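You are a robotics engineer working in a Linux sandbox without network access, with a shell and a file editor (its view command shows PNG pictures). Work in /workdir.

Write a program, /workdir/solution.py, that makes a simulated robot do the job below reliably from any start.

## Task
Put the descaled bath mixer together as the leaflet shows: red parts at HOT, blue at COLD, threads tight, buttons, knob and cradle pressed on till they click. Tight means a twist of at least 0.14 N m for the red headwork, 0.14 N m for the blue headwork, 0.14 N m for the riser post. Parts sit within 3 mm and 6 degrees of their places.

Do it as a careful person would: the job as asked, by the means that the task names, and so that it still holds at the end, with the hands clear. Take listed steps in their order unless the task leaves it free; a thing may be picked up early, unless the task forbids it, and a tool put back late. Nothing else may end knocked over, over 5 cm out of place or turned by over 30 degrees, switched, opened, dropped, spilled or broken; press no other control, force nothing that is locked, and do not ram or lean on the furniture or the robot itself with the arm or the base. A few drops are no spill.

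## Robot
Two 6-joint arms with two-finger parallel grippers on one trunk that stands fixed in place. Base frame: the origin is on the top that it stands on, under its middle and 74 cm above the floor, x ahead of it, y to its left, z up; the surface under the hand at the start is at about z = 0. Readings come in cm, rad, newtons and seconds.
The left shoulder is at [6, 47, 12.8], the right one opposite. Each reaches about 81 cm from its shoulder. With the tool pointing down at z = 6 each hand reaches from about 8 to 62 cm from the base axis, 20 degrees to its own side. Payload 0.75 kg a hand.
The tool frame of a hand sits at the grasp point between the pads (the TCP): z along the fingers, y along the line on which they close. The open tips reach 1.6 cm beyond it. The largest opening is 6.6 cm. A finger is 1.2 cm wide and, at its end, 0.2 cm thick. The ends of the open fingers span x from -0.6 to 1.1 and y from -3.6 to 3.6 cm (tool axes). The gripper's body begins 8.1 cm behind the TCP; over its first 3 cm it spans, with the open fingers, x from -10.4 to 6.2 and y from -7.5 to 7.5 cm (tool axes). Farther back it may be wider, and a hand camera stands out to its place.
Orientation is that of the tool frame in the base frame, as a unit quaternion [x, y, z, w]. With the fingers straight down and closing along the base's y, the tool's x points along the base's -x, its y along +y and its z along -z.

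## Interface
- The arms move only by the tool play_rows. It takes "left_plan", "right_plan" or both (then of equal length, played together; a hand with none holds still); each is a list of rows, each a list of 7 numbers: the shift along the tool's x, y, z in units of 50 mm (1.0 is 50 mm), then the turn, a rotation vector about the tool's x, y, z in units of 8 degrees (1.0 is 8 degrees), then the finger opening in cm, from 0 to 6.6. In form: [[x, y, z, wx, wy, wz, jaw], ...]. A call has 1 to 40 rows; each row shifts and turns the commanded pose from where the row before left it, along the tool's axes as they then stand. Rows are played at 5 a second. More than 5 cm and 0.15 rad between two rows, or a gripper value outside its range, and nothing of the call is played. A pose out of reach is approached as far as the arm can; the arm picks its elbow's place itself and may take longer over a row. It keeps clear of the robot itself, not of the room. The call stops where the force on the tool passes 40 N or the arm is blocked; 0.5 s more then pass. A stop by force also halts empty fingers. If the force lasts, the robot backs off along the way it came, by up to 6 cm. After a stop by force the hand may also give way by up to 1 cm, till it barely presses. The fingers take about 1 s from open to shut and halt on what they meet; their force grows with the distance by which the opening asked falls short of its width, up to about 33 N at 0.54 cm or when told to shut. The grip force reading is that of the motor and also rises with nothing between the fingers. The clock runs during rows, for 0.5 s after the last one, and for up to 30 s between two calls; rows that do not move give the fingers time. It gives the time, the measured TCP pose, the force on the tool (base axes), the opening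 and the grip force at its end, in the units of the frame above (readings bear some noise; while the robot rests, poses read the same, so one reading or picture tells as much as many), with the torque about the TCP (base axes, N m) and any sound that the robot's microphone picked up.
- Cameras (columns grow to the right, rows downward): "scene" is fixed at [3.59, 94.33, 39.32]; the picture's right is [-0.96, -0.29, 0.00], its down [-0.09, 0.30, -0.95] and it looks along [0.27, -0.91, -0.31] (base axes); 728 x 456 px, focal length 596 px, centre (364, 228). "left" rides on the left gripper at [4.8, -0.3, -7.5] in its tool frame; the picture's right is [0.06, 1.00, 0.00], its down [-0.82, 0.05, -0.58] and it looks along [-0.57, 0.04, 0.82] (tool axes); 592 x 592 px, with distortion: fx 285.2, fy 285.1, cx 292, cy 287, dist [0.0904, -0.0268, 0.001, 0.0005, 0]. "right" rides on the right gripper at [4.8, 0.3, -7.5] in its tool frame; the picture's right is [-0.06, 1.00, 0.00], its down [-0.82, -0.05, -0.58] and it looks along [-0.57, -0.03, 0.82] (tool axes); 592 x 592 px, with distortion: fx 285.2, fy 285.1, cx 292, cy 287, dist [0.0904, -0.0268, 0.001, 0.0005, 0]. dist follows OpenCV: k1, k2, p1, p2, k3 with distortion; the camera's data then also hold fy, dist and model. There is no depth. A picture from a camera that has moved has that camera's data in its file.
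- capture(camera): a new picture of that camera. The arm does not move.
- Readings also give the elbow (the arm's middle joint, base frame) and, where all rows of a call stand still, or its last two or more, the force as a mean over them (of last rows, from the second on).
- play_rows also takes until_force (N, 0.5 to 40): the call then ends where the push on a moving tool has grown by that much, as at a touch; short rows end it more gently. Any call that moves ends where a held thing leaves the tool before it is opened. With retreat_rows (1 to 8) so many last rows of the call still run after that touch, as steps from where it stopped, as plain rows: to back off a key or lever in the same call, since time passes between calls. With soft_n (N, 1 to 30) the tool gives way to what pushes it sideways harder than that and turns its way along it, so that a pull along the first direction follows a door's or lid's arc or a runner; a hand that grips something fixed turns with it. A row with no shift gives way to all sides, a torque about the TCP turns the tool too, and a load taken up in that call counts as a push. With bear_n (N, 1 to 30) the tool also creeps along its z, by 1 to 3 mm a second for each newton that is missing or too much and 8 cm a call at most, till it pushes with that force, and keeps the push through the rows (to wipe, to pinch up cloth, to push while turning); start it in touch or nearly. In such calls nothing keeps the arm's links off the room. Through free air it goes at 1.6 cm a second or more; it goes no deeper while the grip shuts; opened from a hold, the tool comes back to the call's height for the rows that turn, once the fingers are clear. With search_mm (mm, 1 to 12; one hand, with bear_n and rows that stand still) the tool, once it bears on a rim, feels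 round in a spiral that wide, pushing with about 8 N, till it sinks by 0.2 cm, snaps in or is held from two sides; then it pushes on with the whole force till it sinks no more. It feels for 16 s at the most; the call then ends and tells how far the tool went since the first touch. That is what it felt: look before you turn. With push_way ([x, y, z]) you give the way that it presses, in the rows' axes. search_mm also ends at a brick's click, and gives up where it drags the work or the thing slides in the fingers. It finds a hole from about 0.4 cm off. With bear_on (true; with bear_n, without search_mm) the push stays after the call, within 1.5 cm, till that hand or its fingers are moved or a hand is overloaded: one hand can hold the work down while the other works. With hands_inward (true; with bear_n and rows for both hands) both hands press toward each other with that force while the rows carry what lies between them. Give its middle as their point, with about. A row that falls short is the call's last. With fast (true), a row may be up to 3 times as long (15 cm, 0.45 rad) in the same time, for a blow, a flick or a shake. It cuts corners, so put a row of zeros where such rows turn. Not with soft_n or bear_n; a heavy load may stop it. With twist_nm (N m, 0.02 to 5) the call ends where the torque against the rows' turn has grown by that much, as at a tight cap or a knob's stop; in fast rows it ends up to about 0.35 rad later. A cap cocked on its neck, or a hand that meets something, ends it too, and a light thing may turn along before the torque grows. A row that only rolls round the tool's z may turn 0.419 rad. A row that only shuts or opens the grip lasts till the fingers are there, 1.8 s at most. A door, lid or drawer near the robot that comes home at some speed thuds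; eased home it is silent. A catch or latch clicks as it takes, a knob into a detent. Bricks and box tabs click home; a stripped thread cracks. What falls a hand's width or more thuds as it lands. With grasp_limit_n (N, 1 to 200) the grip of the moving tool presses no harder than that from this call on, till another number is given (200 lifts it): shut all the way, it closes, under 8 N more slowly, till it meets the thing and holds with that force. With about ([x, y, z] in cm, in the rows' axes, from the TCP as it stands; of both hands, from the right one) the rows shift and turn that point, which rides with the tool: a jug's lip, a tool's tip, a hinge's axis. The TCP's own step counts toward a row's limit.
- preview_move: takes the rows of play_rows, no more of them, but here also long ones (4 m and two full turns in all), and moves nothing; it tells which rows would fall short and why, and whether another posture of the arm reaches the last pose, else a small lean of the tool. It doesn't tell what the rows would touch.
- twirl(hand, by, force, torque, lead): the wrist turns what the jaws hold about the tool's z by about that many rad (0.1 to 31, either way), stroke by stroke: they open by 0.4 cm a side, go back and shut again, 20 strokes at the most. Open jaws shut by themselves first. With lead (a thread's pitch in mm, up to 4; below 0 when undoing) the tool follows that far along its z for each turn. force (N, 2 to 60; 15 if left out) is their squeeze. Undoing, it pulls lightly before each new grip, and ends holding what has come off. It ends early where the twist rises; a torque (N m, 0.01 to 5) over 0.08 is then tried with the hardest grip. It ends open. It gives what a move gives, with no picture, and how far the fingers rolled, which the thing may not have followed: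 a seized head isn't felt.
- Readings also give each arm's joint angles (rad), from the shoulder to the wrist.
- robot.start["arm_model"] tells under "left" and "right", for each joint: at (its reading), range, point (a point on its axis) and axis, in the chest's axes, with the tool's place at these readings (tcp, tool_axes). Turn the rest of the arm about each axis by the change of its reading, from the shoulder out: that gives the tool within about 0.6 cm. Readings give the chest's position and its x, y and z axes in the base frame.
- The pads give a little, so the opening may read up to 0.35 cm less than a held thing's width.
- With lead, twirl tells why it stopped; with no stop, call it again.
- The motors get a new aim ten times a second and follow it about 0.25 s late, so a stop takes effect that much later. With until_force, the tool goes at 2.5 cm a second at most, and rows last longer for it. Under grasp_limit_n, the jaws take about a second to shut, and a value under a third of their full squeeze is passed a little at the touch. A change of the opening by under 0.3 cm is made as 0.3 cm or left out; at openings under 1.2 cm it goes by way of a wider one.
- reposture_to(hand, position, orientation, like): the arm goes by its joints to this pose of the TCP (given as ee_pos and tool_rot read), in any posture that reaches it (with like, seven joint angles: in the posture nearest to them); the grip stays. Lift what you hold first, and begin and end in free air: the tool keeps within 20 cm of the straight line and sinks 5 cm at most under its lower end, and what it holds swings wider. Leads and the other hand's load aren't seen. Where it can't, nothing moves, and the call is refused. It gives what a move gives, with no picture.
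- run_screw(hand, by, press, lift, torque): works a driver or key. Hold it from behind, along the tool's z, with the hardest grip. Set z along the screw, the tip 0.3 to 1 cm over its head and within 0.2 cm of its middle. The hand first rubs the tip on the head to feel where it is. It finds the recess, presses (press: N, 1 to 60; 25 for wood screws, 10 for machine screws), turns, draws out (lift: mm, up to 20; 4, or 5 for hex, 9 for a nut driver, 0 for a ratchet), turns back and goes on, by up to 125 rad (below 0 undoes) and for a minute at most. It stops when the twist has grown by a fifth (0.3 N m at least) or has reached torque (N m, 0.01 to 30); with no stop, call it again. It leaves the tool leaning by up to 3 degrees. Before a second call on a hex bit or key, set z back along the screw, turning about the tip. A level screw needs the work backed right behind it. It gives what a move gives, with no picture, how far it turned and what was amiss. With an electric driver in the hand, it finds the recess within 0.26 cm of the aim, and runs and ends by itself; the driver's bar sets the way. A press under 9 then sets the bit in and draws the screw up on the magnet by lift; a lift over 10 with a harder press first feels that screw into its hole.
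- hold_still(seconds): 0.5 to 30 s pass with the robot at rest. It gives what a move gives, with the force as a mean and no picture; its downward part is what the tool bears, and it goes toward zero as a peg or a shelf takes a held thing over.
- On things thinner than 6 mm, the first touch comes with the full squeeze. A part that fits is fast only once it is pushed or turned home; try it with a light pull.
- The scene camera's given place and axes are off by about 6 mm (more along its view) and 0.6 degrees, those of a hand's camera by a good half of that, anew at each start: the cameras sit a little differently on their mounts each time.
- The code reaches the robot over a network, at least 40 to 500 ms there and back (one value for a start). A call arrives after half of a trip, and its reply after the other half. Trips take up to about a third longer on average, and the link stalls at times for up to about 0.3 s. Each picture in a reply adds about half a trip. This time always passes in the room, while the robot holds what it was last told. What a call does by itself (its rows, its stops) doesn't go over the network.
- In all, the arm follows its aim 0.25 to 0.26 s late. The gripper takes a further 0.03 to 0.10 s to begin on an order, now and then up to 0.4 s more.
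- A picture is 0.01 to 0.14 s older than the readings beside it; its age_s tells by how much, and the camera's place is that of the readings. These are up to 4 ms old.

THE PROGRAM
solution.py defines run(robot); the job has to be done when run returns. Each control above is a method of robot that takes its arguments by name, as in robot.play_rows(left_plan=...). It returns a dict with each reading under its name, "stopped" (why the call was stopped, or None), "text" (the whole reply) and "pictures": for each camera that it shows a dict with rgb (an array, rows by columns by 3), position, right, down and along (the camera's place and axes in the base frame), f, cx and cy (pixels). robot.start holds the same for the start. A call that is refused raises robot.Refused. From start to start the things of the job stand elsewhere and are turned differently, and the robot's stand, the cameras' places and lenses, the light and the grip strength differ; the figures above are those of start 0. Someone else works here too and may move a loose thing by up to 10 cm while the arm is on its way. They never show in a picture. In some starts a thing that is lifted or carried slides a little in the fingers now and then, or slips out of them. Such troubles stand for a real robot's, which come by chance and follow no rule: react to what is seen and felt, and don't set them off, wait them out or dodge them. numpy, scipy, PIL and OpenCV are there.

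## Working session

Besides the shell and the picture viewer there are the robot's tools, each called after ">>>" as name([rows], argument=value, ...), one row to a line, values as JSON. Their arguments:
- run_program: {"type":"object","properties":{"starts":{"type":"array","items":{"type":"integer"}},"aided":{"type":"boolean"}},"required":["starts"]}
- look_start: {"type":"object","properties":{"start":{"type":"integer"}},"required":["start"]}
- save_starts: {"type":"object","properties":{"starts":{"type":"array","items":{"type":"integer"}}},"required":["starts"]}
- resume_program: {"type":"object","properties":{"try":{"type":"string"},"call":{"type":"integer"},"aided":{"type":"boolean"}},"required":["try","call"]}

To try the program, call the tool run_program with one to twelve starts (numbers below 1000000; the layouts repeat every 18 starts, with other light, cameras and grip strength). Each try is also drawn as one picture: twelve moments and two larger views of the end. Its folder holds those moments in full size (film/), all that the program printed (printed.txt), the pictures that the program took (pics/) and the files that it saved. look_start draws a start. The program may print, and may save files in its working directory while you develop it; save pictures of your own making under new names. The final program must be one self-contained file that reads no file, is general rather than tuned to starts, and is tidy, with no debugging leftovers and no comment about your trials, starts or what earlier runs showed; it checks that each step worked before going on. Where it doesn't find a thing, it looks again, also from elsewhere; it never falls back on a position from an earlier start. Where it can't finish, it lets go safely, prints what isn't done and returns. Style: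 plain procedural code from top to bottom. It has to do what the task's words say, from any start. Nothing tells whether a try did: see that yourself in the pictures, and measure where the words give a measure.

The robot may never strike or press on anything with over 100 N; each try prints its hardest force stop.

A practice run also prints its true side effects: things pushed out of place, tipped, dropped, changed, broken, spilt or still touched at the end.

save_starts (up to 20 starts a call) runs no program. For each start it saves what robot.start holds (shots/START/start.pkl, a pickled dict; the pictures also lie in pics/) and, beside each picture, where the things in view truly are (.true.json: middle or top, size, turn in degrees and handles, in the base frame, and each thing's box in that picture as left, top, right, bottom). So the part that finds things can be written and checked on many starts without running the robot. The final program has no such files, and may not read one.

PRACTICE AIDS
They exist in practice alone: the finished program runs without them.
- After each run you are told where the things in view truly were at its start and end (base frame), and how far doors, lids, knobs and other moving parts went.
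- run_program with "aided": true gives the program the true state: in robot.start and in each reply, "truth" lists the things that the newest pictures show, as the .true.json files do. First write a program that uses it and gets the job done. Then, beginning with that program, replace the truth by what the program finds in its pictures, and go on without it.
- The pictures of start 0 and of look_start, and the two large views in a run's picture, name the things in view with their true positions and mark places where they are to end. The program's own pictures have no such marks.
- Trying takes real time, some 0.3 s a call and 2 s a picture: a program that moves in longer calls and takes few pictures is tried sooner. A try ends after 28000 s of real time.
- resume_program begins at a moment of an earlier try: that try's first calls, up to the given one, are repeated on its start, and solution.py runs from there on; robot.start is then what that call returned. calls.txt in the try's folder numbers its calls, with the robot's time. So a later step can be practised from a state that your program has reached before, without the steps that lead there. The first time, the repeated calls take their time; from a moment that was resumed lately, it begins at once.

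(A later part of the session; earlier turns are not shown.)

```bash
cd /workdir; cat src/p7_plan.py
```

```text
# ---------------------------------------------------------------- planning
# A grip is the pose of the tool in the frame of the part that it holds.
# A goal is a place on the mixer or a pose on the table.

PAD = vec(0.25, 0, 0.8)
TIP = vec(0.33, 0, 1.6)
BACK_OFF = vec(-1.5, 0, -2.5)
LENGTHWISE = vec(1, 0, 0)

# The ways to hold each part: a point between the pads, the part's axis there, its width, the tool's turns round
# that axis (first, step), the least and the most that the tool may lean to it, and how much less good that hold is.
HOLDS = {
    "piston": [(z * UP, UP, 1.6, (0, 15), (0, 110), 0) for z in (2.5, 2.9)],
    "jumper": [(z * UP, UP, 0.6, (0, 15), (0, 130), 0) for z in (2.0, 2.6)],
    "headwork": [(1.5 * UP, UP, 2.8, (0, 30), (0, 110), 0), (1.8 * UP, UP, 2.8, (0, 30), (0, 110), 0),
                 (3.1 * UP, UP, 1.84, (0, 15), (0, 90), 1), (4.4 * UP, UP, 0.8, (0, 15), (0, 110), 2)],
    "shroud": [(1.3 * UP, UP, 4.0, (0, 15), (0, 180), 0)],
    "handle": [(1.5 * UP, UP, 2.2, (45, 90), (0, 20), 0)]
    + [(rot_z(k * np.pi / 2) @ vec(1.9, 0, 1.2), rot_z(k * np.pi / 2)[:, 0], 0.9, (0, 180), (30, 150), 5) for k in range(4)],
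    "knob": [(1.4 * UP, UP, 2.1, (0, 15), (0, 180), 0)],
    "button": [(z * UP, UP, 2.1, (0, 15), (0, 180), 0) for z in (0.8, 1.1)],
    "riser": [(z * UP, UP, 1.4, (0, 15), (0, 110), 0) for z in (4.4, 6.0)],
    "cradle": [(1.3 * UP, UP, 1.8, (0, 180), (0, 40), 0), (0.8 * UP, UP, 1.8, (0, 30), (50, 180), 1.5)],
    "handset": [(vec(-0.8, 0, 0), LENGTHWISE, 2.2, (0, 15), (50, 130), 0)]}


def box_points(low, high, step):
    axes = [np.linspace(a, b, int((b - a) / step + 0.99) + 1) for a, b in zip(low, high)]
    return np.stack(np.meshgrid(*axes), -1).reshape(-1, 3)


FINGER = np.vstack([box_points((np.interp(back, (-1.6, 7), (-0.16, -3.2)), np.interp(back, (-1.6, 7), (0, 0.8)), -back),
                               (np.interp(back, (-1.6, 7), (0.83, 2.9)), np.interp(back, (-1.6, 4.4), (0.15, 2.7)), -back),
                               1.3 + 0.3 * back)
                    for back in (-1.6, -1.2, -0.7, -0.1, 0.7, 1.7, 3, 4.4, 6.5)])
PALM = np.vstack([box_points((-4, -7.5, -11.5), (3, 7.5, -8.1), 3.5), box_points((-11.5, -2.2, -13.5), (-5.5, 2.2, -8.3), 3),
                  box_points((4, -1, -10), (6.2, 1, -7.3), 3), box_points((-3.5, -3.5, -23), (3.5, 3.5, -15), 4)])


def cheapest(options):
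    return min(options, key=lambda option: option["cost"], default={"cost": np.inf})


def mixer():
    return next(thing for thing in THINGS if thing["kind"] == "mixer")


def all_but(thing):
    return [other for other in THINGS if other is not thing]


def levelled(R):
    return swing(R[:, 2], UP) @ R


def seat_of(goal, spin=0.0):
    if "pose" in goal:
        return goal["pose"][0], goal["pose"][1] @ rot_z(spin)
    return carry(mixer()["pose"], goal["place"]), levelled(mixer()["pose"][1]) @ rot_z(spin)


def spins_of(kind, goal):
    """The turns about its own axis in which a part may be brought to a goal."""
    count = 24 if goal.get("how") == "screw" else KINDS[kind][1] or 24
    return np.linspace(0, 2 * np.pi, count, endpoint=False)


def hand_points(opening):
    """Points on the hand, and the distance that each should keep."""
    points = np.vstack([on_finger(FINGER, -1, opening), on_finger(FINGER, 1, opening), PALM])
    return points, np.interp(-points[:, 2], (-1.6, 0, 8), (0.5, 0.6, 2.0))


def room(poses, points, margins, tree):
    """For each pose, the least share of its margin that a point keeps from the things and the ground."""
    placed = np.array([carry(pose, points) for pose in poses])
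    height = placed[..., 2] - ground_height(placed, 0.2)
    distance = tree.query(placed, distance_upper_bound=np.max(margins))[0]
    return np.minimum((np.minimum(distance, 0.35 + np.minimum(height, 3 * height)) / margins).min(1), 1)


def crowding(poses, opening, tree):
    """The cost of how near the hand comes to things at these poses."""
    share = room(poses, *hand_points(opening), tree).min()
    return 6 * (1 - share) + 20 * max(0, 0.55 - share) if share > 0.3 else np.inf


def strain(hand, pose):
    """How awkward a tool pose is for the arm; infinite where it cannot be held."""
    arm, q = ARM[hand], joints_for(hand, pose)
    if q is None:
        return np.inf
    bend = q[2] - np.arctan2(arm["upper"][0], arm["upper"][2])
    spare = np.r_[q - arm["low"], arm["high"] - q, q[4] - 0.25, bend - 0.25]
    if spare.min() < 0.06:
        return np.inf
    return 0.02 / spare.min() + 3 * max(0, 0.7 - bend) + 2 * max(0, 0.7 - q[4]) + 0.03 * abs(q[[3, 5]]).sum()


def effort(hand, poses):
    """The cost of working at the first of these tool poses by way of the others; what was tried before costs more."""
    position, R = poses[0]
    again = sum(norm(position - at[0]) < 2.5 and np.trace(R.T @ at[1]) > 2.7 for at in JOB["tried"])
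    return max(strain(hand, pose) for pose in poses) + 0.8 * angle(R[:, 2], -UP) + 1.5 * again


def grips_of(kind):
    """Yields each grip of a part, with its cost and a key that is the same for grips that differ only by their turn."""
    for number, (point, axis, width, (first, step), (least, most), cost) in enumerate(HOLDS[kind.split()[-1]]):
        leans = [lean for lean in range(-170, 190, 10) if least <= abs(lean) <= most]
        for shallow, lean, turn in product((0, 0.35), leans, range(first, 360, step)):
            R = swing(UP, axis) @ rot_z(np.radians(turn)) @ rot_y(np.radians(lean)) @ DOWN
            yield {"grip": (point - R @ (PAD + shallow * UP), R), "point": point, "axis": axis, "width": width,
                   "key": (number, shallow, lean), "cost": cost + 3 * shallow}


def alike_poses(thing):
    """The thing's pose, with a round one's y axis level; a piston also the other way round."""
    position, R = thing["pose"]
    if KINDS[thing["kind"]][1] == 0:
        R = rot_z(np.arctan2(R[1, 2], R[0, 2])) @ rot_y(angle(R[:, 2], UP))
    if thing["kind"] == "piston":
        return [(position, R), chain((position, R), (3.2 * UP, rot_y(np.pi)))]
    return [(position, R)]


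def pick_options(thing, things):
    """All ways to take a thing where it lies among these things, the best first."""
    tree, options = solid(things), []
    for pose, option in product(alike_poses(thing), grips_of(thing["kind"])):
        at = chain(pose, option["grip"])
        if at[1][2, 2] > -0.6 or abs(at[1][2, 1]) > 0.5:
            continue
        hover = shifted(at, 5 * UP)
        efforts = {hand: effort(hand, [at, hover]) for hand in HANDS if strain(hand, at) < np.inf}
        if not efforts:
            continue
        cost, spare = crowding([at, shifted(at, 1.5 * UP)], option["width"] + 1.5, tree), 1.5
        if cost > 2:
            cost, spare = min((cost, spare), (1.5 + crowding([at, shifted(at, 1.5 * UP)], option["width"] + 0.9, tree), 0.9))
        if cost < np.inf:
            cost = max(cost, crowding([hover], OPEN, tree)) + option["cost"] + abs(at[1][2, 1])
            options += [dict(option, cost=cost + efforts[hand], hand=hand, at=at, spare=spare) for hand in efforts]
    return sorted([option for option in options if option["cost"] < np.inf], key=lambda option: option["cost"])


def release_height(goal, grip):
    """How far above its seat a part has to be let go, for the fingers to stay over the mouth of a bore."""
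    if goal.get("how") != "drop":
        return 0.0
    return max(goal["mouth"] - carry(grip, FINGER[FINGER[:, 2] > -1])[:, 2].min() + 0.4, 0)


def put_cost(option, goal, spin, tree):
    at, release = chain(seat_of(goal, spin), option["grip"]), release_height(goal, option["grip"])
    if carry(at, -10 * UP)[2] < 4 or at[1][2, 2] > 0.4 or release > max(goal["mouth"] - 0.4, 0):
        return np.inf
    poses = [shifted(at, release * UP), shifted(at, (goal["clear"] + 0.9) * UP)]
    cost = effort(option["hand"], poses) + release
    if cost == np.inf:
        return cost
    return cost + max(crowding(poses, option["width"] + 1.0, tree), crowding([shifted(at, 3.5 * UP)], OPEN, tree))


def direct_plan(thing, goal, options):
    """The best of these ways to hold a thing for bringing it to a goal, with the spin that it has there."""
    tree, spins, known, best = solid(all_but(thing)), spins_of(thing["kind"], goal), set(), {"cost": np.inf}
    for option in options:
        if option["cost"] > best["cost"]:
            break
        if len(spins) <= 6 or (option["hand"], option["key"]) not in known:
            known.add((option["hand"], option["key"]))
            best = cheapest([best] + [dict(option, cost=option["cost"] + put_cost(option, goal, spin, tree), goal=goal, spin=spin)
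                                      for spin in spins])
    return best


def free_spots(thing):
    """Level places with room round them, first those that both hands reach."""
    grid = np.mgrid[14:44:2, -40:41:2, 0:1].reshape(3, -1).T * 1.0
    reach = min(norm(thing["shape"]["centres"][:, :2]).max() + 2.5, 11)
    flat = ground_height(grid, reach - 1.5) == ground_height(grid, 1.5 - reach)
    grid[:, 2] = ground_height(grid)
    others = solid(all_but(thing))
    clear = np.min([others.query(grid + z * UP)[0] for z in (1, 4, 7)], 0)
    far = np.max([norm(grid - ARM[hand]["shoulder"]) for hand in HANDS], 0) - 1.5 * np.minimum(clear, 7)
    spots = []
    for k in np.argsort(far):
        if flat[k] and clear[k] > reach and grid[k, 2] < BOARD_TOP and all(norm(grid[k] - spot) > 7 for spot in spots):
            spots.append(grid[k])
    return spots


def relay_plan(thing, goal, options):
    """A way to set a thing down so that it can then be brought to its goal, or at least lies more nearly upright."""
    kind, best = thing["kind"], {"cost": np.inf}
    tilts = KINDS[kind][2][:1] + tuple(tilt for tilt in KINDS[kind][2] if 70 < tilt < 110)[:1] + (25, 50, 75)
    for tilt, spot in product(tilts, free_spots(thing)[:6]):
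        repeats = 1 if tilt else KINDS[kind][1] or 8
        for yaw in np.arange(0, 6.2 / repeats, np.pi / 4):
            R = rot_z(yaw) @ rot_x(np.radians(tilt))
            rest = {"pose": (spot + resting_origin(thing["shape"], R), R), "clear": 0.3, "mouth": 0.3}
            first = direct_plan(thing, rest, options)
            if first["cost"] < best["cost"] - 1:
                there, then = dict(thing, pose=rest["pose"]), 0 if goal is None else 20
                if goal and tilt in KINDS[kind][2]:
                    then = min(then, direct_plan(thing, goal, pick_options(there, all_but(thing) + [there]))["cost"])
                best = cheapest([best, dict(first, cost=first["cost"] + then + 1)])
        if best["cost"] < 7 + tilt / 10 or best["cost"] < np.inf and tilt not in KINDS[kind][2]:
            break
    return best


def best_plan(thing, goal, options):
    plan = direct_plan(thing, goal, options) if goal else {"cost": np.inf}
    return cheapest([plan, relay_plan(thing, goal, options)]) if plan["cost"] > 5 and options else plan


def clearing_plan(thing, goal):
    """A way to move a loose neighbour that keeps the hand from a thing."""
    loose = [other for other in all_but(thing) if other["kind"].split()[-1] in HOLDS]
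    apart = [cKDTree(points_of(other)).query(points_of(thing))[0].min() for other in loose]
    for other in [loose[k] for k in np.argsort(apart)[:3] if apart[k] < 8]:
        if best_plan(thing, goal, pick_options(thing, all_but(other)))["cost"] < 12:
            plan = best_plan(other, None, pick_options(other, THINGS))
            if plan["cost"] < 8:
                return dict(plan, thing=other)
    return {"cost": np.inf}


def plan_fetch(things, goal):
    """Which thing to take up next and how, on the way to having one of these at the goal."""
    options = [pick_options(thing, THINGS) for thing in things]
    plan = cheapest(dict(direct_plan(thing, goal, ways), thing=thing) for thing, ways in zip(things, options))
    if plan["cost"] > 5:
        plan = cheapest(dict(best_plan(thing, goal, ways), thing=thing) for thing, ways in zip(things, options))
    if plan["cost"] > 13:
        plan = cheapest([plan] + [clearing_plan(thing, goal) for thing in things])
    return plan


def travel(hand, pose, jaw=None):
    """Takes the tool to a pose, lifting the arm from the shoulder as far as the way needs."""
    arm, start, goal = ARM[hand], ARM[hand]["q"], joints_for(hand, pose)
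    if goal is None:
        raise Setback("a pose is out of reach")
    points, margins = hand_points(arm["opening"] if jaw is None else jaw)
    if arm["held"]:
        load = carry(inverse(arm["grip"]), arm["held"]["shape"]["centres"][::12])
        points, margins = np.vstack([points, load]), np.r_[margins, np.full(len(load), 0.6)]
    tree, lift, best = solid(all_but(arm["held"])), vec(0, -0.08, 0, 0, 0, 0), {"cost": np.inf}
    for up, down in sorted(product(range(7), range(7)), key=sum):
        corners = [start, start + lift * up, goal + lift * down, goal]
        legs = [joint_line(hand, a, b) for a, b in zip(corners, corners[1:])]
        path = np.array([start] + sum(legs, []))
        poses = [true_tool(hand, q, arm["play"]) for q in np.vstack([path[1:-1], (path[1:] + path[:-1]) / 2])]
        away = np.array([min(norm(on[0] - end) for end in (tool(hand)[0], pose[0])) for on in poses])
        share = room(poses, points, margins + np.minimum(0.3 * away, 1.5)[:, None], tree)[away > 1]
        best = cheapest([best, {"cost": 0.03 * (up + down) + 4 * (1 - share.min(initial=1)), "legs": legs}])
        if best["cost"] <= 0.03 * (up + down + 1):
            break
    dbg("travel", hand, best["cost"], level=1 if best["cost"] > 1.5 else 2)  #DEV
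    follow(hand, sum([leg + leg[-1:] for leg in best["legs"] if abs(leg[-1] - start).max() > 1e-9], []) or [goal], jaw)


def park(hand):
    """Takes a hand to its own side, out of the other's way."""
    pose = vec(22, 46 * np.sign(ARM[hand]["shoulder"][1]), 24), DOWN
    if abs(joints_for(hand, pose) - ARM[hand]["q"]).max() < 0.2:
        return
    if THINGS:
        travel(hand, pose)
    else:
        follow(hand, joint_line(hand, ARM[hand]["q"], joints_for(hand, pose)))


def work_with(hand):
    park(HANDS[1 - HANDS.index(hand)])
```

```bash
cd /workdir; cat src/p9_job.py
```

```text
# ---------------------------------------------------------------- the job
# For each step: the part, where it comes to rest on the mixer, how far above that it is clear of the mixer,
# how far above that it has to be in line, and what makes it fast.

HOT, COLD = -9, 9
STEPS = [{"kind": kind, "place": vec(*place), "clear": clear, "mouth": mouth, "how": how}
         for kind, place, clear, mouth, how in (
             ("piston", (0, 0, 7.2), 1.9, 1.88, "drop"),
             ("jumper", (HOT, 0, 6.9), 1.6, 1.57, "drop"),
             ("jumper", (COLD, 0, 6.9), 1.6, 1.57, "drop"),
             ("red headwork", (HOT, 0, 8.2), 1.7, 1.7, "screw"),
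             ("blue headwork", (COLD, 0, 8.2), 1.7, 1.7, "screw"),
             ("shroud", (HOT, 0, 8.55), 6.0, 3.15, "set"),
             ("shroud", (COLD, 0, 8.55), 6.0, 3.15, "set"),
             ("handle", (HOT, 0, 11.6), 2.9, 2.9, "set"),
             ("handle", (COLD, 0, 11.6), 2.9, 2.9, "set"),
             ("knob", (0, -5.6, 8.2), 1.0, 1.0, "press"),
             ("red button", (HOT, 0, 13.6), 0.9, 0.9, "press"),
             ("blue button", (COLD, 0, 13.6), 0.9, 0.9, "press"),
             ("riser", (0, 0, 8.75), 1.7, 0.75, "screw"),
             ("cradle", (0, 0, 17.8), 1.2, 1.15, "press"),
             ("handset", (0.28, 0, 21.0), 2.4, 1.0, "set"))]
THREAD_DEPTH, THREAD_PITCH = 0.5, 0.18
SCREW_HOLDS = {"headwork": (1.15, 2.8), "riser": (3.4, 1.4)}


def take(plan):
    """Takes up a part and lifts it clear."""
    thing, hand, grip = plan["thing"], plan["hand"], plan["grip"]
    arm, opening = ARM[hand], plan["width"] + plan["spare"]
    JOB["tried"].append(plan["at"])
    work_with(hand)
    travel(hand, shifted(plan["at"], 5 * UP), OPEN)
    on_thing = chain(inverse(thing["pose"]), plan["at"])
    sight_loose(thing, look(hand))
    tell(None, thing, "take")  #DEV
    at = chain(thing["pose"], on_thing)
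    slide(hand, shifted(at, 2.5 * UP), jaw=opening, rest=2)
    miss = slide(hand, at, free=False)
    if 0.15 < norm(miss) < 0.5:
        miss = slide(hand, at, free=False)
    dbg("at part", 10 * miss, arm["force"])  #DEV
    if norm(miss) > 0.4:
        raise Setback("something is in the fingers' way")
    position, R = chain(inverse(tool(hand)), chain(at, inverse(grip)))
    set_jaw(hand, 0)
    dbg("opening", arm["opening"])  #DEV
    if not max(plan["width"] - 0.6, 0.25) < arm["opening"] < plan["width"] + 0.45:
        set_jaw(hand, opening)
        thing["lost"] = True
        raise Setback("the fingers did not shut on the part")
    centre, axis = position + R @ plan["point"], R @ plan["axis"]
    R = swing(axis, axis * vec(1, 0, 1)) @ R
    arm.update(held=thing, plan=plan, squeezed=arm["opening"], grip=inverse((centre * vec(1, 0, 1) - R @ plan["point"], R)))
    rise(hand, 7 if thing["pose"][0][2] > 6 else 4)


def bring(hand, seat, height, **manner):
    """Moves the held part to a height over its seat; tells by how much it misses that."""
    slide(hand, chain(shifted(seat, height * UP), ARM[hand]["grip"]), **manner)
    miss = held_pose(hand)[0] - seat[0] - height * UP
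    dbg("bring %.2f" % height, 10 * miss, ARM[hand]["force"])  #DEV
    return miss


def sight_work(hand, goal, anew=False):
    view = look(hand)
    sight_held(hand, view)
    if "place" in goal:
        sight_mixer(view, anew)


def lower(hand, goal, spin):
    """Lowers the held part onto its seat.  Where it meets a rim, it is tried again at the likeliest place left."""
    arm = ARM[hand]
    floor = release_height(goal, arm["grip"])
    spots = box_points((-0.45, -0.45, 0), (0.45, 0.45, 0), 0.05)
    passes = np.exp(-(norm(spots[:, None] - spots) / 0.13) ** 4)
    belief = np.exp(-0.5 * (norm(spots) / 0.11) ** 2) + 0.08 * np.exp(-0.5 * (norm(spots) / 0.25) ** 2)
    rim, aim, odds = goal["mouth"], np.zeros(3), belief
    stem = mixer()["pose"][1] @ JOB.get(("stem", *goal["place"][:2]), np.zeros(3))
    for peck in range(9):
        seat = seat_of(goal, spin)
        for _ in range(2):
            if norm(bring(hand, shifted(seat, aim + stem * (rim > 1)), rim + 0.35) / vec(0.09, 0.09, 0.3)) < 1:
                break
        first, last = max(rim - 0.45, floor - 0.3), floor - 0.3 * (floor == 0)
        for height in np.linspace(first, last, int(max(first - last, 0) / 0.8 + 0.9) + 1):
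            miss = bring(hand, shifted(seat, aim + stem * (height > 1)), height, step=0.3, free=False)
            if miss[2] > 0.65 or miss[2] > 0.15 and arm["force"][2] > 6:
                break
        level = height + miss[2]
        if level < floor + (0.15 + 0.06 * peck if goal["how"] == "screw" else 0.4):
            return
        tell(hand, arm["held"], "blocked at %.2f" % level)  #DEV
        tried = (aim + miss) * vec(1, 1, 0)
        odds = (odds if abs(level - rim) < 0.6 else belief) * (1 - 0.9 * np.exp(-(norm(spots - tried) / 0.13) ** 4))
        bring(hand, shifted(seat, tried + stem * (level > 1)), level + 0.4)
        sight_work(hand, goal)
        rim, aim = level, spots[(passes @ odds).argmax()]
    raise Setback(f"the {goal['kind']} does not go onto its seat")


def press_down(hand, point, forces):
    """Presses harder and harder until something clicks."""
    start = tool(hand)[0]
    for force in forces:
        if JOB["clicks"] or norm(tool(hand)[0] - start) > 0.6:
            break
        push(hand, -force * UP, point)
        dbg("push", force, 10 * (tool(hand)[0] - start), ARM[hand]["force"])  #DEV


def let_go(hand):
    arm = ARM[hand]
    relax(hand)
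    arm["held"]["pose"], arm["held"] = held_pose(hand), None
    set_jaw(hand, arm["plan"]["width"] + 1.0)
    rise(hand, 3.5)
    set_jaw(hand, OPEN)


def put(hand, goal, spin):
    """Brings the held part to a goal, lets go of it and looks where it then is."""
    arm = ARM[hand]
    thing, hover = arm["held"], chain(shifted(seat_of(goal, spin), (goal["clear"] + 0.9) * UP), arm["grip"])
    backs = [hover[1] @ BACK_OFF * share for share in (1, 0.5)]
    poses = [shifted(hover, np.r_[back[:2], max(back[2], 0.7)]) for back in backs] + [shifted(hover, 0.7 * UP)]
    travel(hand, next((pose for pose in poses if strain(hand, pose) < np.inf), hover))
    sight_work(hand, goal, anew=True)
    cost = put_cost(dict(arm["plan"], grip=arm["grip"]), goal, spin, solid(all_but(thing)))
    JOB["tried"].append(chain(seat_of(goal, spin), arm["grip"]))
    if cost == np.inf:
        raise Setback("the part has moved in the fingers")
    bring(hand, seat_of(goal, spin), goal["clear"] + 0.9)
    if "pose" in goal:
        for height in (0.3, -0.25):
            bring(hand, seat_of(goal, spin), height, step=0.3, free=False)
        let_go(hand)
        return sight_loose(thing, look(hand))
    sight_work(hand, goal)
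    JOB["clicks"] = 0
    lower(hand, goal, spin)
    if goal["how"] == "press" and tool(hand)[1][2, 2] < -0.85:
        press_down(hand, held_pose(hand)[0], (12, 18))
    let_go(hand)
    sight_seated(thing, goal, look(hand))


def sight_seated(thing, goal, view, depth=0.0):
    """Looks at a part that should be on its seat, or that much deeper."""
    tell(None, thing, "seated")  #DEV
    sight_mixer(view)
    seat = seat_of(goal)[0] - depth * UP, levelled(thing["pose"][1])
    sight_part(thing, view, [seat, thing["pose"]], [0.12, 0.12, 0.15, 0.04, 0.04, 0.06])


def is_seated(thing, goal):
    position, R = chain(inverse(seat_of(goal)), thing["pose"])
    period = 2 * np.pi / len(spins_of(thing["kind"], goal))
    yaw = (np.arctan2(R[1, 0], R[0, 0]) + period / 2) % period - period / 2
    depth = THREAD_DEPTH * (goal["how"] == "screw")
    dbg("seat?", position, np.degrees([angle(R[:, 2], UP), yaw]), level=1 if norm(position) < 3 else 2)  #DEV
    return (norm(position[:2]) < 0.27 and -0.3 - depth < position[2] < 0.3 and angle(R[:, 2], UP) < 0.09
            and (period < 1 or abs(yaw) < 0.085))


def press(thing, goal):
    """Presses a part home with the shut fingertips; tells whether it clicked."""
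    tree, top = solid(all_but(thing)), vec(0, 0, thing["shape"]["centres"][norm(thing["shape"]["centres"][:, :2]) < 0.5, 2].max())
    options = []
    for hand, yaw, lean in product(HANDS, np.arange(12) * np.pi / 6, (0, 0.2, 0.4, 0.6)):
        R = rot_z(yaw) @ rot_x(lean) @ DOWN
        at = seat_of(goal)[0] + top - R @ TIP, R
        cost = effort(hand, [at, shifted(at, 2 * UP)]) + 3 * lean + crowding([at, shifted(at, 2 * UP)], 0, tree)
        options.append({"cost": cost + 0.01 * norm(tool(hand)[0] - at[0]), "hand": hand, "at": at})
    plan = cheapest(options)
    if plan["cost"] == np.inf:
        raise Setback("the part's top is out of reach")
    hand, R = plan["hand"], plan["at"][1]
    JOB["tried"].append(plan["at"])
    work_with(hand)
    travel(hand, shifted(plan["at"], 2 * UP), OPEN)
    sight_seated(thing, goal, look(hand))
    at = seat_of(goal)[0] + top - R @ TIP, R
    slide(hand, shifted(at, 0.8 * UP), jaw=0, rest=5)
    for height in (0.3, -0.3):
        slide(hand, shifted(at, height * UP), step=0.3, free=height > 0)
    press_down(hand, at[0] + R @ TIP, (16, 22, 27, 31))
    relax(hand)
    rise(hand, 3)
    set_jaw(hand, OPEN)
    sight_seated(thing, goal, look(hand))
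    return JOB["clicks"] > 0


def roll(hand, by, **options):
    """Turns the last joint alone."""
    return send(hand, [commanded(hand) + vec(0, 0, 0, 0, 0, by)] * 2, **options)


def screwing_plan(thing, goal):
    """The hand that screws a part down, and the readings of its last joint between which it has room."""
    height, width = SCREW_HOLDS[thing["kind"].split()[-1]]
    tree, options, turns = solid(all_but(thing)), [], np.arange(-11, 12) * np.pi / 12
    for hand in HANDS:
        q = joints_for(hand, (seat_of(goal)[0] + (height + TIP[2]) * UP, DOWN))
        if q is not None:
            poses = [true_tool(hand, np.r_[q[:5], turn], ARM[hand]["play"]) for turn in turns]
            free = room(poses, *hand_points(width + 1.5), tree) > 0.6
            for count, first in product((20, 16, 12, 8, 4), range(len(turns))):
                if free[first:first + count + 1].sum() > count:
                    cost = strain(hand, poses[first]) + 8 / count + 0.01 * norm(tool(hand)[0] - poses[0][0])
                    options.append({"cost": cost, "hand": hand, "at": poses[first], "stroke": count * np.pi / 12, "width": width})
    return cheapest(options)


def screw(thing, goal):
    """Screws a part down, stroke by stroke; tells whether it got tight."""
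    plan = screwing_plan(thing, goal)
    if plan["cost"] == np.inf:
        raise Setback("the thread is out of reach")
    hand, opening, stroke = plan["hand"], plan["width"] + 1.3, plan["stroke"]
    arm, on_seat = ARM[hand], plan["at"][0] - seat_of(goal)[0]
    dbg("SCREW", hand, plan["cost"], stroke)  #DEV
    work_with(hand)
    travel(hand, true_tool(hand, joints_for(hand, plan["at"]) - vec(0, 0.08, 0, 0, 0, 0), arm["play"]), OPEN)
    sight_seated(thing, goal, look(hand))
    at = seat_of(goal)[0] + on_seat, plan["at"][1]
    above = joints_for(hand, at)
    if above is None:
        raise Setback("the thread is out of reach")
    follow(hand, joint_line(hand, arm["q"], above - vec(0, 0.015, 0, 0, 0, 0)), opening, rest=2)
    slide(hand, at)
    start, twist = arm["q"][5], 0
    for turned in np.arange(0, 32, stroke):
        slide(hand, shifted(at, -min(turned / 2 / np.pi * THREAD_PITCH, THREAD_DEPTH) * UP))
        set_jaw(hand, 0)
        dbg("stroke", 10 * (tool(hand)[0] - at[0]), arm["opening"], arm["torque"][2], arm["force"])  #DEV
        if arm["opening"] < plan["width"] - 0.6:
            break
        slide(hand, shifted(tool(hand), -0.1 * UP), free=False)
        done = roll(hand, start + stroke - arm["q"][5], twist_nm=0.12)
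        dbg("rolled", arm["q"][5] - start, 10 * (tool(hand)[0] - at[0]), arm["opening"], arm["torque"][2], arm["lag"][5], arm["force"])  #DEV
        if not done or abs(arm["torque"][2]) > 0.12:
            for _ in range(12):
                twist = abs(arm["torque"][2])
                if twist > 0.26:
                    break
                roll(hand, (0.3 - twist) / STIFFNESS[5] + 0.015)
                dbg("twist", arm["q"][5] - start, arm["opening"], "%.3f" % arm["torque"][2], arm["lag"][5])  #DEV
        relax(hand)
        set_jaw(hand, opening)
        tell(hand, thing, "stroke")  #DEV
        if twist > 0.19:
            break
        roll(hand, start - arm["q"][5])
    set_jaw(hand, opening)
    rise(hand, 3.5)
    set_jaw(hand, OPEN)
    sight_seated(thing, goal, look(hand), THREAD_DEPTH)
    return twist > 0.19 and (thing["pose"][0] - seat_of(goal)[0])[2] < 0.25 - THREAD_DEPTH


def deliver(hand, goal):
    """Brings the held part to the goal, or sets it down where it can be taken up better."""
    arm = ARM[hand]
    thing, plan = arm["held"], arm["plan"]
    if plan.pop("thing", None) is None:
        plan = best_plan(thing, goal if thing["kind"] == goal.get("kind") else None, [dict(plan, grip=arm["grip"], cost=0)])
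        dbg("REPLAN", plan["cost"], "place" in plan.get("goal", ()))  #DEV
    if plan["cost"] == np.inf:
        raise Setback(f"there is no way to set the {thing['kind']} down")
    put(hand, plan["goal"], plan["spin"])


def advance(goal):
    """Does the next thing that a step needs; tells whether the step is then done."""
    lost = [thing for thing in THINGS if thing.get("lost")]
    holding = [hand for hand in HANDS if ARM[hand]["held"]]
    things = [thing for thing in THINGS if thing["kind"] == goal["kind"]]
    begun = [thing for thing in things if norm(thing["pose"][0] - seat_of(goal)[0]) < 4]
    if lost:
        find_again(lost[0])
    elif holding:
        deliver(holding[0], goal)
    elif not things:
        find([goal["kind"]], look_all_over(), *TABLE)
    elif begun and is_seated(begun[0], goal):
        thing = begun[0]
        if goal["how"] == "screw" and not screw(thing, goal) or goal["how"] == "press" and not (JOB["clicks"] or press(thing, goal)):
            return False
        fix_to_mixer(thing, goal)
        return True
    else:
        plan = plan_fetch(begun or things, goal)
        dbg("PLAN", goal["kind"], plan["cost"], *([] if plan["cost"] == np.inf else [plan["thing"]["kind"], "direct" if "place" in plan["goal"] else "relay", plan["hand"], plan["key"], middle_of(plan["thing"])]))  #DEV
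        if plan["cost"] == np.inf:
            things[0]["lost"] = True
            raise Setback(f"there is no way to take the {goal['kind']}")
        take(plan)
    return False


def fix_to_mixer(thing, goal):
    """Makes a part that is in place a piece of the mixer's shape."""
    position, R = chain(inverse(mixer()["pose"]), thing["pose"])
    place = goal["place"] - THREAD_DEPTH * (goal["how"] == "screw") * UP
    offset = 0.6 * (position - place) * vec(1, 1, 0) * (goal["kind"] == "jumper")
    JOB["stem", place[0], place[1]] = offset
    mixer()["shape"] = joined(mixer()["shape"], moved(thing["shape"], (place + offset, levelled(R))))
    THINGS[:] = all_but(thing)


def withdraw():
    """After a setback, notes a part that has slipped out, and lifts the hand that was at work."""
    for hand in HANDS:
        arm = ARM[hand]
        if arm["held"] and arm["opening"] < arm["squeezed"] / 2:
            arm["held"].update(pose=held_pose(hand), lost=True)
            arm["held"] = None
        if room([shifted(tool(hand), -3 * UP)], *hand_points(arm["opening"]), solid(THINGS))[0] < 1 or arm["held"]:
            if not arm["held"] and arm["jaw"] < arm["opening"]:
                set_jaw(hand, arm["opening"] + 1)
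            rise(hand, 4)


def install(goal):
    """Works at a step until it is done; gives what keeps it from being done, if anything."""
    JOB["tried"], JOB["clicks"], trouble, upset = [], 0, "it could not be made fast", False
    for _ in range(24):
        snapshot(goal)  #DEV
        try:
            if upset:
                upset = False
                withdraw()
            if advance(goal):
                return None
        except Setback as setback:
            dbg("SETBACK", setback)  #DEV
            trouble, upset = str(setback), True
    return trouble


def clear_hands():
    """Sets down what is still held and takes both hands away."""
    for hand in HANDS:
        for _ in range(3):
            try:
                withdraw()
                if ARM[hand]["held"]:
                    ARM[hand]["plan"].pop("thing", None)
                    deliver(hand, {})
                park(hand)
                break
            except Setback as setback:
                print("While clearing the hands:", setback)


def run(robot):
    begin(robot)
    todo = list(STEPS)
    try:
        trouble = resume(todo) and None if RESUME else None if survey() else "the mixer was not found"  #DEV
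        """  #DEV
        trouble = None if survey() else "the mixer was not found"
        """  #DEV
    except Setback as setback:
        trouble = str(setback)
    while todo and not trouble:
        trouble = install(todo[0])
        todo = todo if trouble else todo[1:]
        dbg("DONE", len(STEPS) - len(todo), trouble)  #DEV
    if THINGS:
        clear_hands()
    if todo:
        print(f"Not done ({trouble}):", ", ".join(step["kind"] for step in todo))
```

```bash
cd /workdir; cat src/p8_see.py
```

```text
# ---------------------------------------------------------------- keeping track of things

def stand_upright(thing):
    """Sets a thing that is seen to stand nearly upright on level ground exactly so."""
    position, R = thing["pose"]
    floor = ground_height(position) * (thing["kind"] not in SLABS)
    if angle(R[:, 2], UP) < 0.1 and abs(position[2] - floor) < 0.25:
        thing["pose"] = np.r_[position[:2], floor], levelled(R)
        return True
    return False


def spread_about(pose, point, spread):
    """The covariance of a pose that shifts and turns by about this much round a point."""
    A = lever(pose[0] - point)
    return A @ np.diag(np.square(spread)) @ A.T


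def near(thing, distance):
    """The other things that come this close to one."""
    middle = middle_of(thing)
    return [other for other in all_but(thing) if other["kind"] in KINDS and norm(points_of(other) - middle).min() < distance]


def held_pose(hand):
    return chain(tool(hand), inverse(ARM[hand]["grip"]))


def sight_held(hand, view):
    """Fits the held part to a picture, in the tool's frame, and blanks it out there."""
    arm = ARM[hand]
    inside = dict(view, clear=clear_pixels(view), camera=camera_mount(hand))
    pose = inverse(arm["grip"])
    seen = settle(dict(arm["held"], pose=pose), [inside], spread_about(pose, PAD, (0.12, 0.03, 0.1, 0.015, 0.06, 0.05)),
                  (0.36, 0.15, 0.08))
    if seen["match"] < 0.52:
        for shift, turn in product(((0, 0, 0), (0, 0, 0.7), (0.6, 0, 0), (-0.6, 0, 0)), (0, -0.3, 0.3)):
            slid = chain((PAD + shift - rot_y(turn) @ PAD, rot_y(turn)), pose)
            spread = spread_about(slid, PAD, (0.25, 0.03, 0.25, 0.03, 0.15, 0.08))
            other = settle(dict(arm["held"], pose=slid), [inside], spread, (0.6, 0.3, 0.15, 0.08))
            seen = dict(other, match=other["match"] - 0.07) if other["match"] - 0.07 > seen["match"] else seen
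    dbg("held", gap(seen["pose"], pose) * vec(10, 10, 10, 57, 57, 57), np.array(seen["detail"]))  #DEV
    show(inside, seen, "held")  #DEV
    arm["grip"] = inverse(seen["pose"])
    view["clear"] = inside["clear"] & (draw(inside, seen["shape"], seen["pose"])[0] == 0)


def sight_mixer(view, anew=True):
    """Fits the mixer to a picture; where it is not about where it was, it is looked for."""
    thing = mixer()
    view, before = behind(view, near(thing, 12)), thing["pose"]
    prior = (before[0] * vec(1, 1, 0), levelled(before[1])) if anew else before
    ahead = carry(view["camera"], 12 * UP)
    spread = spread_about(prior, ahead, vec(0.25, 0.25, 0.12, 0.004, 0.004, 0.01) * (1 if anew else 0.4))
    pose, edges = fit(thing["shape"], prior, [view], spread, (0.5, 0.2, 0.08) if anew else (0.25, 0.12, 0.08), shake=0.005)
    if edges < 0.5:
        spread = spread_about(prior, ahead, (1, 1, 0.12, 0.004, 0.004, 0.08))
        wide = fit(thing["shape"], prior, [view], spread, (1.5, 0.8, 0.4, 0.2, 0.08), shake=0.005)
        pose, edges = wide if wide[1] > edges + 0.05 else (pose, edges)
    dbg("mixer", gap(pose, before) * vec(10, 10, 10, 57, 57, 57), edges)  #DEV
    show(view, dict(thing, pose=pose), "mixer")  #DEV
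    if edges < (0.33 if thing.pop("just found", False) else 0.42):
        thing["lost"] = True
        raise Setback("the mixer is not where it was")
    thing["pose"] = pose


def sight_part(thing, view, guesses, spread):
    """Fits a loose part to a picture from each of these poses; where none suits, it is looked for."""
    view = behind(view, near(thing, 6))
    seen = max((settle(dict(thing, pose=pose), [view], spread, (1.6 * spread[0], 0.2, 0.1)) for pose in guesses),
               key=lambda guess: guess["match"])
    dbg("part", thing["kind"], gap(seen["pose"], guesses[0]) * vec(10, 10, 10, 57, 57, 57), np.array(seen["detail"]))  #DEV
    show(view, seen, "part")  #DEV
    if seen["match"] < (0.3 if thing.pop("just found", False) else 0.42):
        thing["lost"] = True
        raise Setback(f"the {thing['kind']} is not where it was")
    thing["pose"] = seen["pose"]


def sight_loose(thing, view):
    tilt = 0.01 if stand_upright(thing) else 0.06
    sight_part(thing, view, [thing["pose"]], [0.3, 0.3, 0.08, tilt, tilt, 0.1])


def look_from(hand, choices):
    """Takes a picture from the first of each list of tool poses that the arm reaches with room to spare."""
    work_with(hand)
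    views, tree, held = [], solid(all_but(ARM[hand]["held"])), ARM[hand]["held"]
    for poses in choices:
        for lift, pose in product((0, 4, 8, -3), poses):
            pose = shifted(pose, lift * UP)
            if strain(hand, pose) < np.inf and crowding([pose, shifted(pose, (-9 if held else -3) * UP)], OPEN, tree) < 0.1:
                travel(hand, pose, None if held else OPEN)
                views.append(look(hand))
                if held:
                    sight_held(hand, views[-1])
                break
    return views


def free_hands():
    """The hands that can look round: the one that holds a part, or else both."""
    return [hand for hand in HANDS if ARM[hand]["held"]] or HANDS


def look_round(spot):
    hand = min(free_hands(), key=lambda hand: norm(spot - ARM[hand]["shoulder"]))
    way = spot - ARM[hand]["shoulder"]
    return look_from(hand, [[camera_at(hand, spot * vec(1, 1, 0) + rot_z(yaw) @ vec(-back, 0, 27), yaw, lean)
                             for back, lean in ((9, 0), (16, 0.25), (23, 0.5), (2, -0.2))]
                            for yaw in np.arctan2(way[1], way[0]) + np.radians((-75, -25, 25, 75))])


def look_all_over():
    return [view for hand in free_hands() for view in look_from(hand, [[pose] for pose in survey_poses(hand)])]


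def find_again(thing):
    """Looks for a thing round where it was last known, then all over the table."""
    kind, spot = thing["kind"], middle_of(thing)
    views = look_round(spot)
    hidden = [behind(view, near(thing, 6)) for view in views]
    tilt, drops = (0.01, [0]) if kind == "mixer" else (0.25, np.arange(0, min(spot[2], 4), 0.7))
    seen = max((settle(dict(thing, pose=shifted(thing["pose"], -drop * UP)), hidden, [0.6] * 3 + [tilt, tilt, 0.2], (0.7, 0.35, 0.15))
                for drop in drops), key=lambda guess: guess["match"])
    dbg("AGAIN", kind, len(views), seen["pose"][0] - thing["pose"][0], np.array(seen["detail"]))  #DEV
    THINGS[:] = all_but(thing)
    reach = 14 + norm(thing["shape"]["centres"][:, :2]).max()
    if seen["match"] < 0.52 and views and not find([kind], views, spot[:2] - reach, spot[:2] + reach, max(0.48, seen["match"])):
        seen = THINGS.pop()
    if seen["match"] < 0.42 and not find([kind], views + look_all_over(), *TABLE):
        seen = THINGS.pop()
    dbg("FOUND", kind, middle_of(seen), np.degrees(angle(seen["pose"][1][:, 2], UP)), seen["match"])  #DEV
    if seen["match"] >= 0.42 or kind == "mixer":
        thing.update({"pose": seen["pose"], "lost": seen["match"] < 0.42, "just found": True})
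        stand_upright(thing)
        THINGS.append(thing)


def survey():
    """Calibrates the arms and finds the things on the table; tells whether the mixer is among them."""
    views = []
    for shift in (vec(0, 0, 0), vec(-3, 2, 2)):
        for hand in HANDS:
            work_with(hand)
            for pose in survey_poses(hand):
                follow(hand, joint_line(hand, ARM[hand]["q"], solve(hand, shifted(pose, shift))), OPEN, rest=0)
                views.append(look(hand))
        support = calibrate(views)
        dbg("support", support)  #DEV
        for hand in HANDS:
            learn_table_colour(hand, [view for view in views if view["hand"] == hand])
        THINGS.clear()
        if np.median(support) > 30 and not find(SLABS, views, *TABLE):
            break
    if not any(thing["kind"] == "mixer" for thing in THINGS):
        return False
    level_world(views)
    find_leaflet()
    foot = joined(lathe([(10, 0, BLACK), (10, 7, BLACK), (6, 8, BLACK), (6, 17, BLACK), (0, 17)], ORIGIN, circle(48), 1))
    THINGS.extend({"kind": "arm", "shape": foot, "pose": (ARM[hand]["shoulder"] * vec(1, 1, 0), EYE)} for hand in HANDS)
    missing = find([step["kind"] for step in STEPS], views, *TABLE)
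    dbg("missing", missing)  #DEV
    if missing:
        find(missing, views + look_all_over(), *TABLE)
    for thing in THINGS:
        stand_upright(thing)
    return True
```

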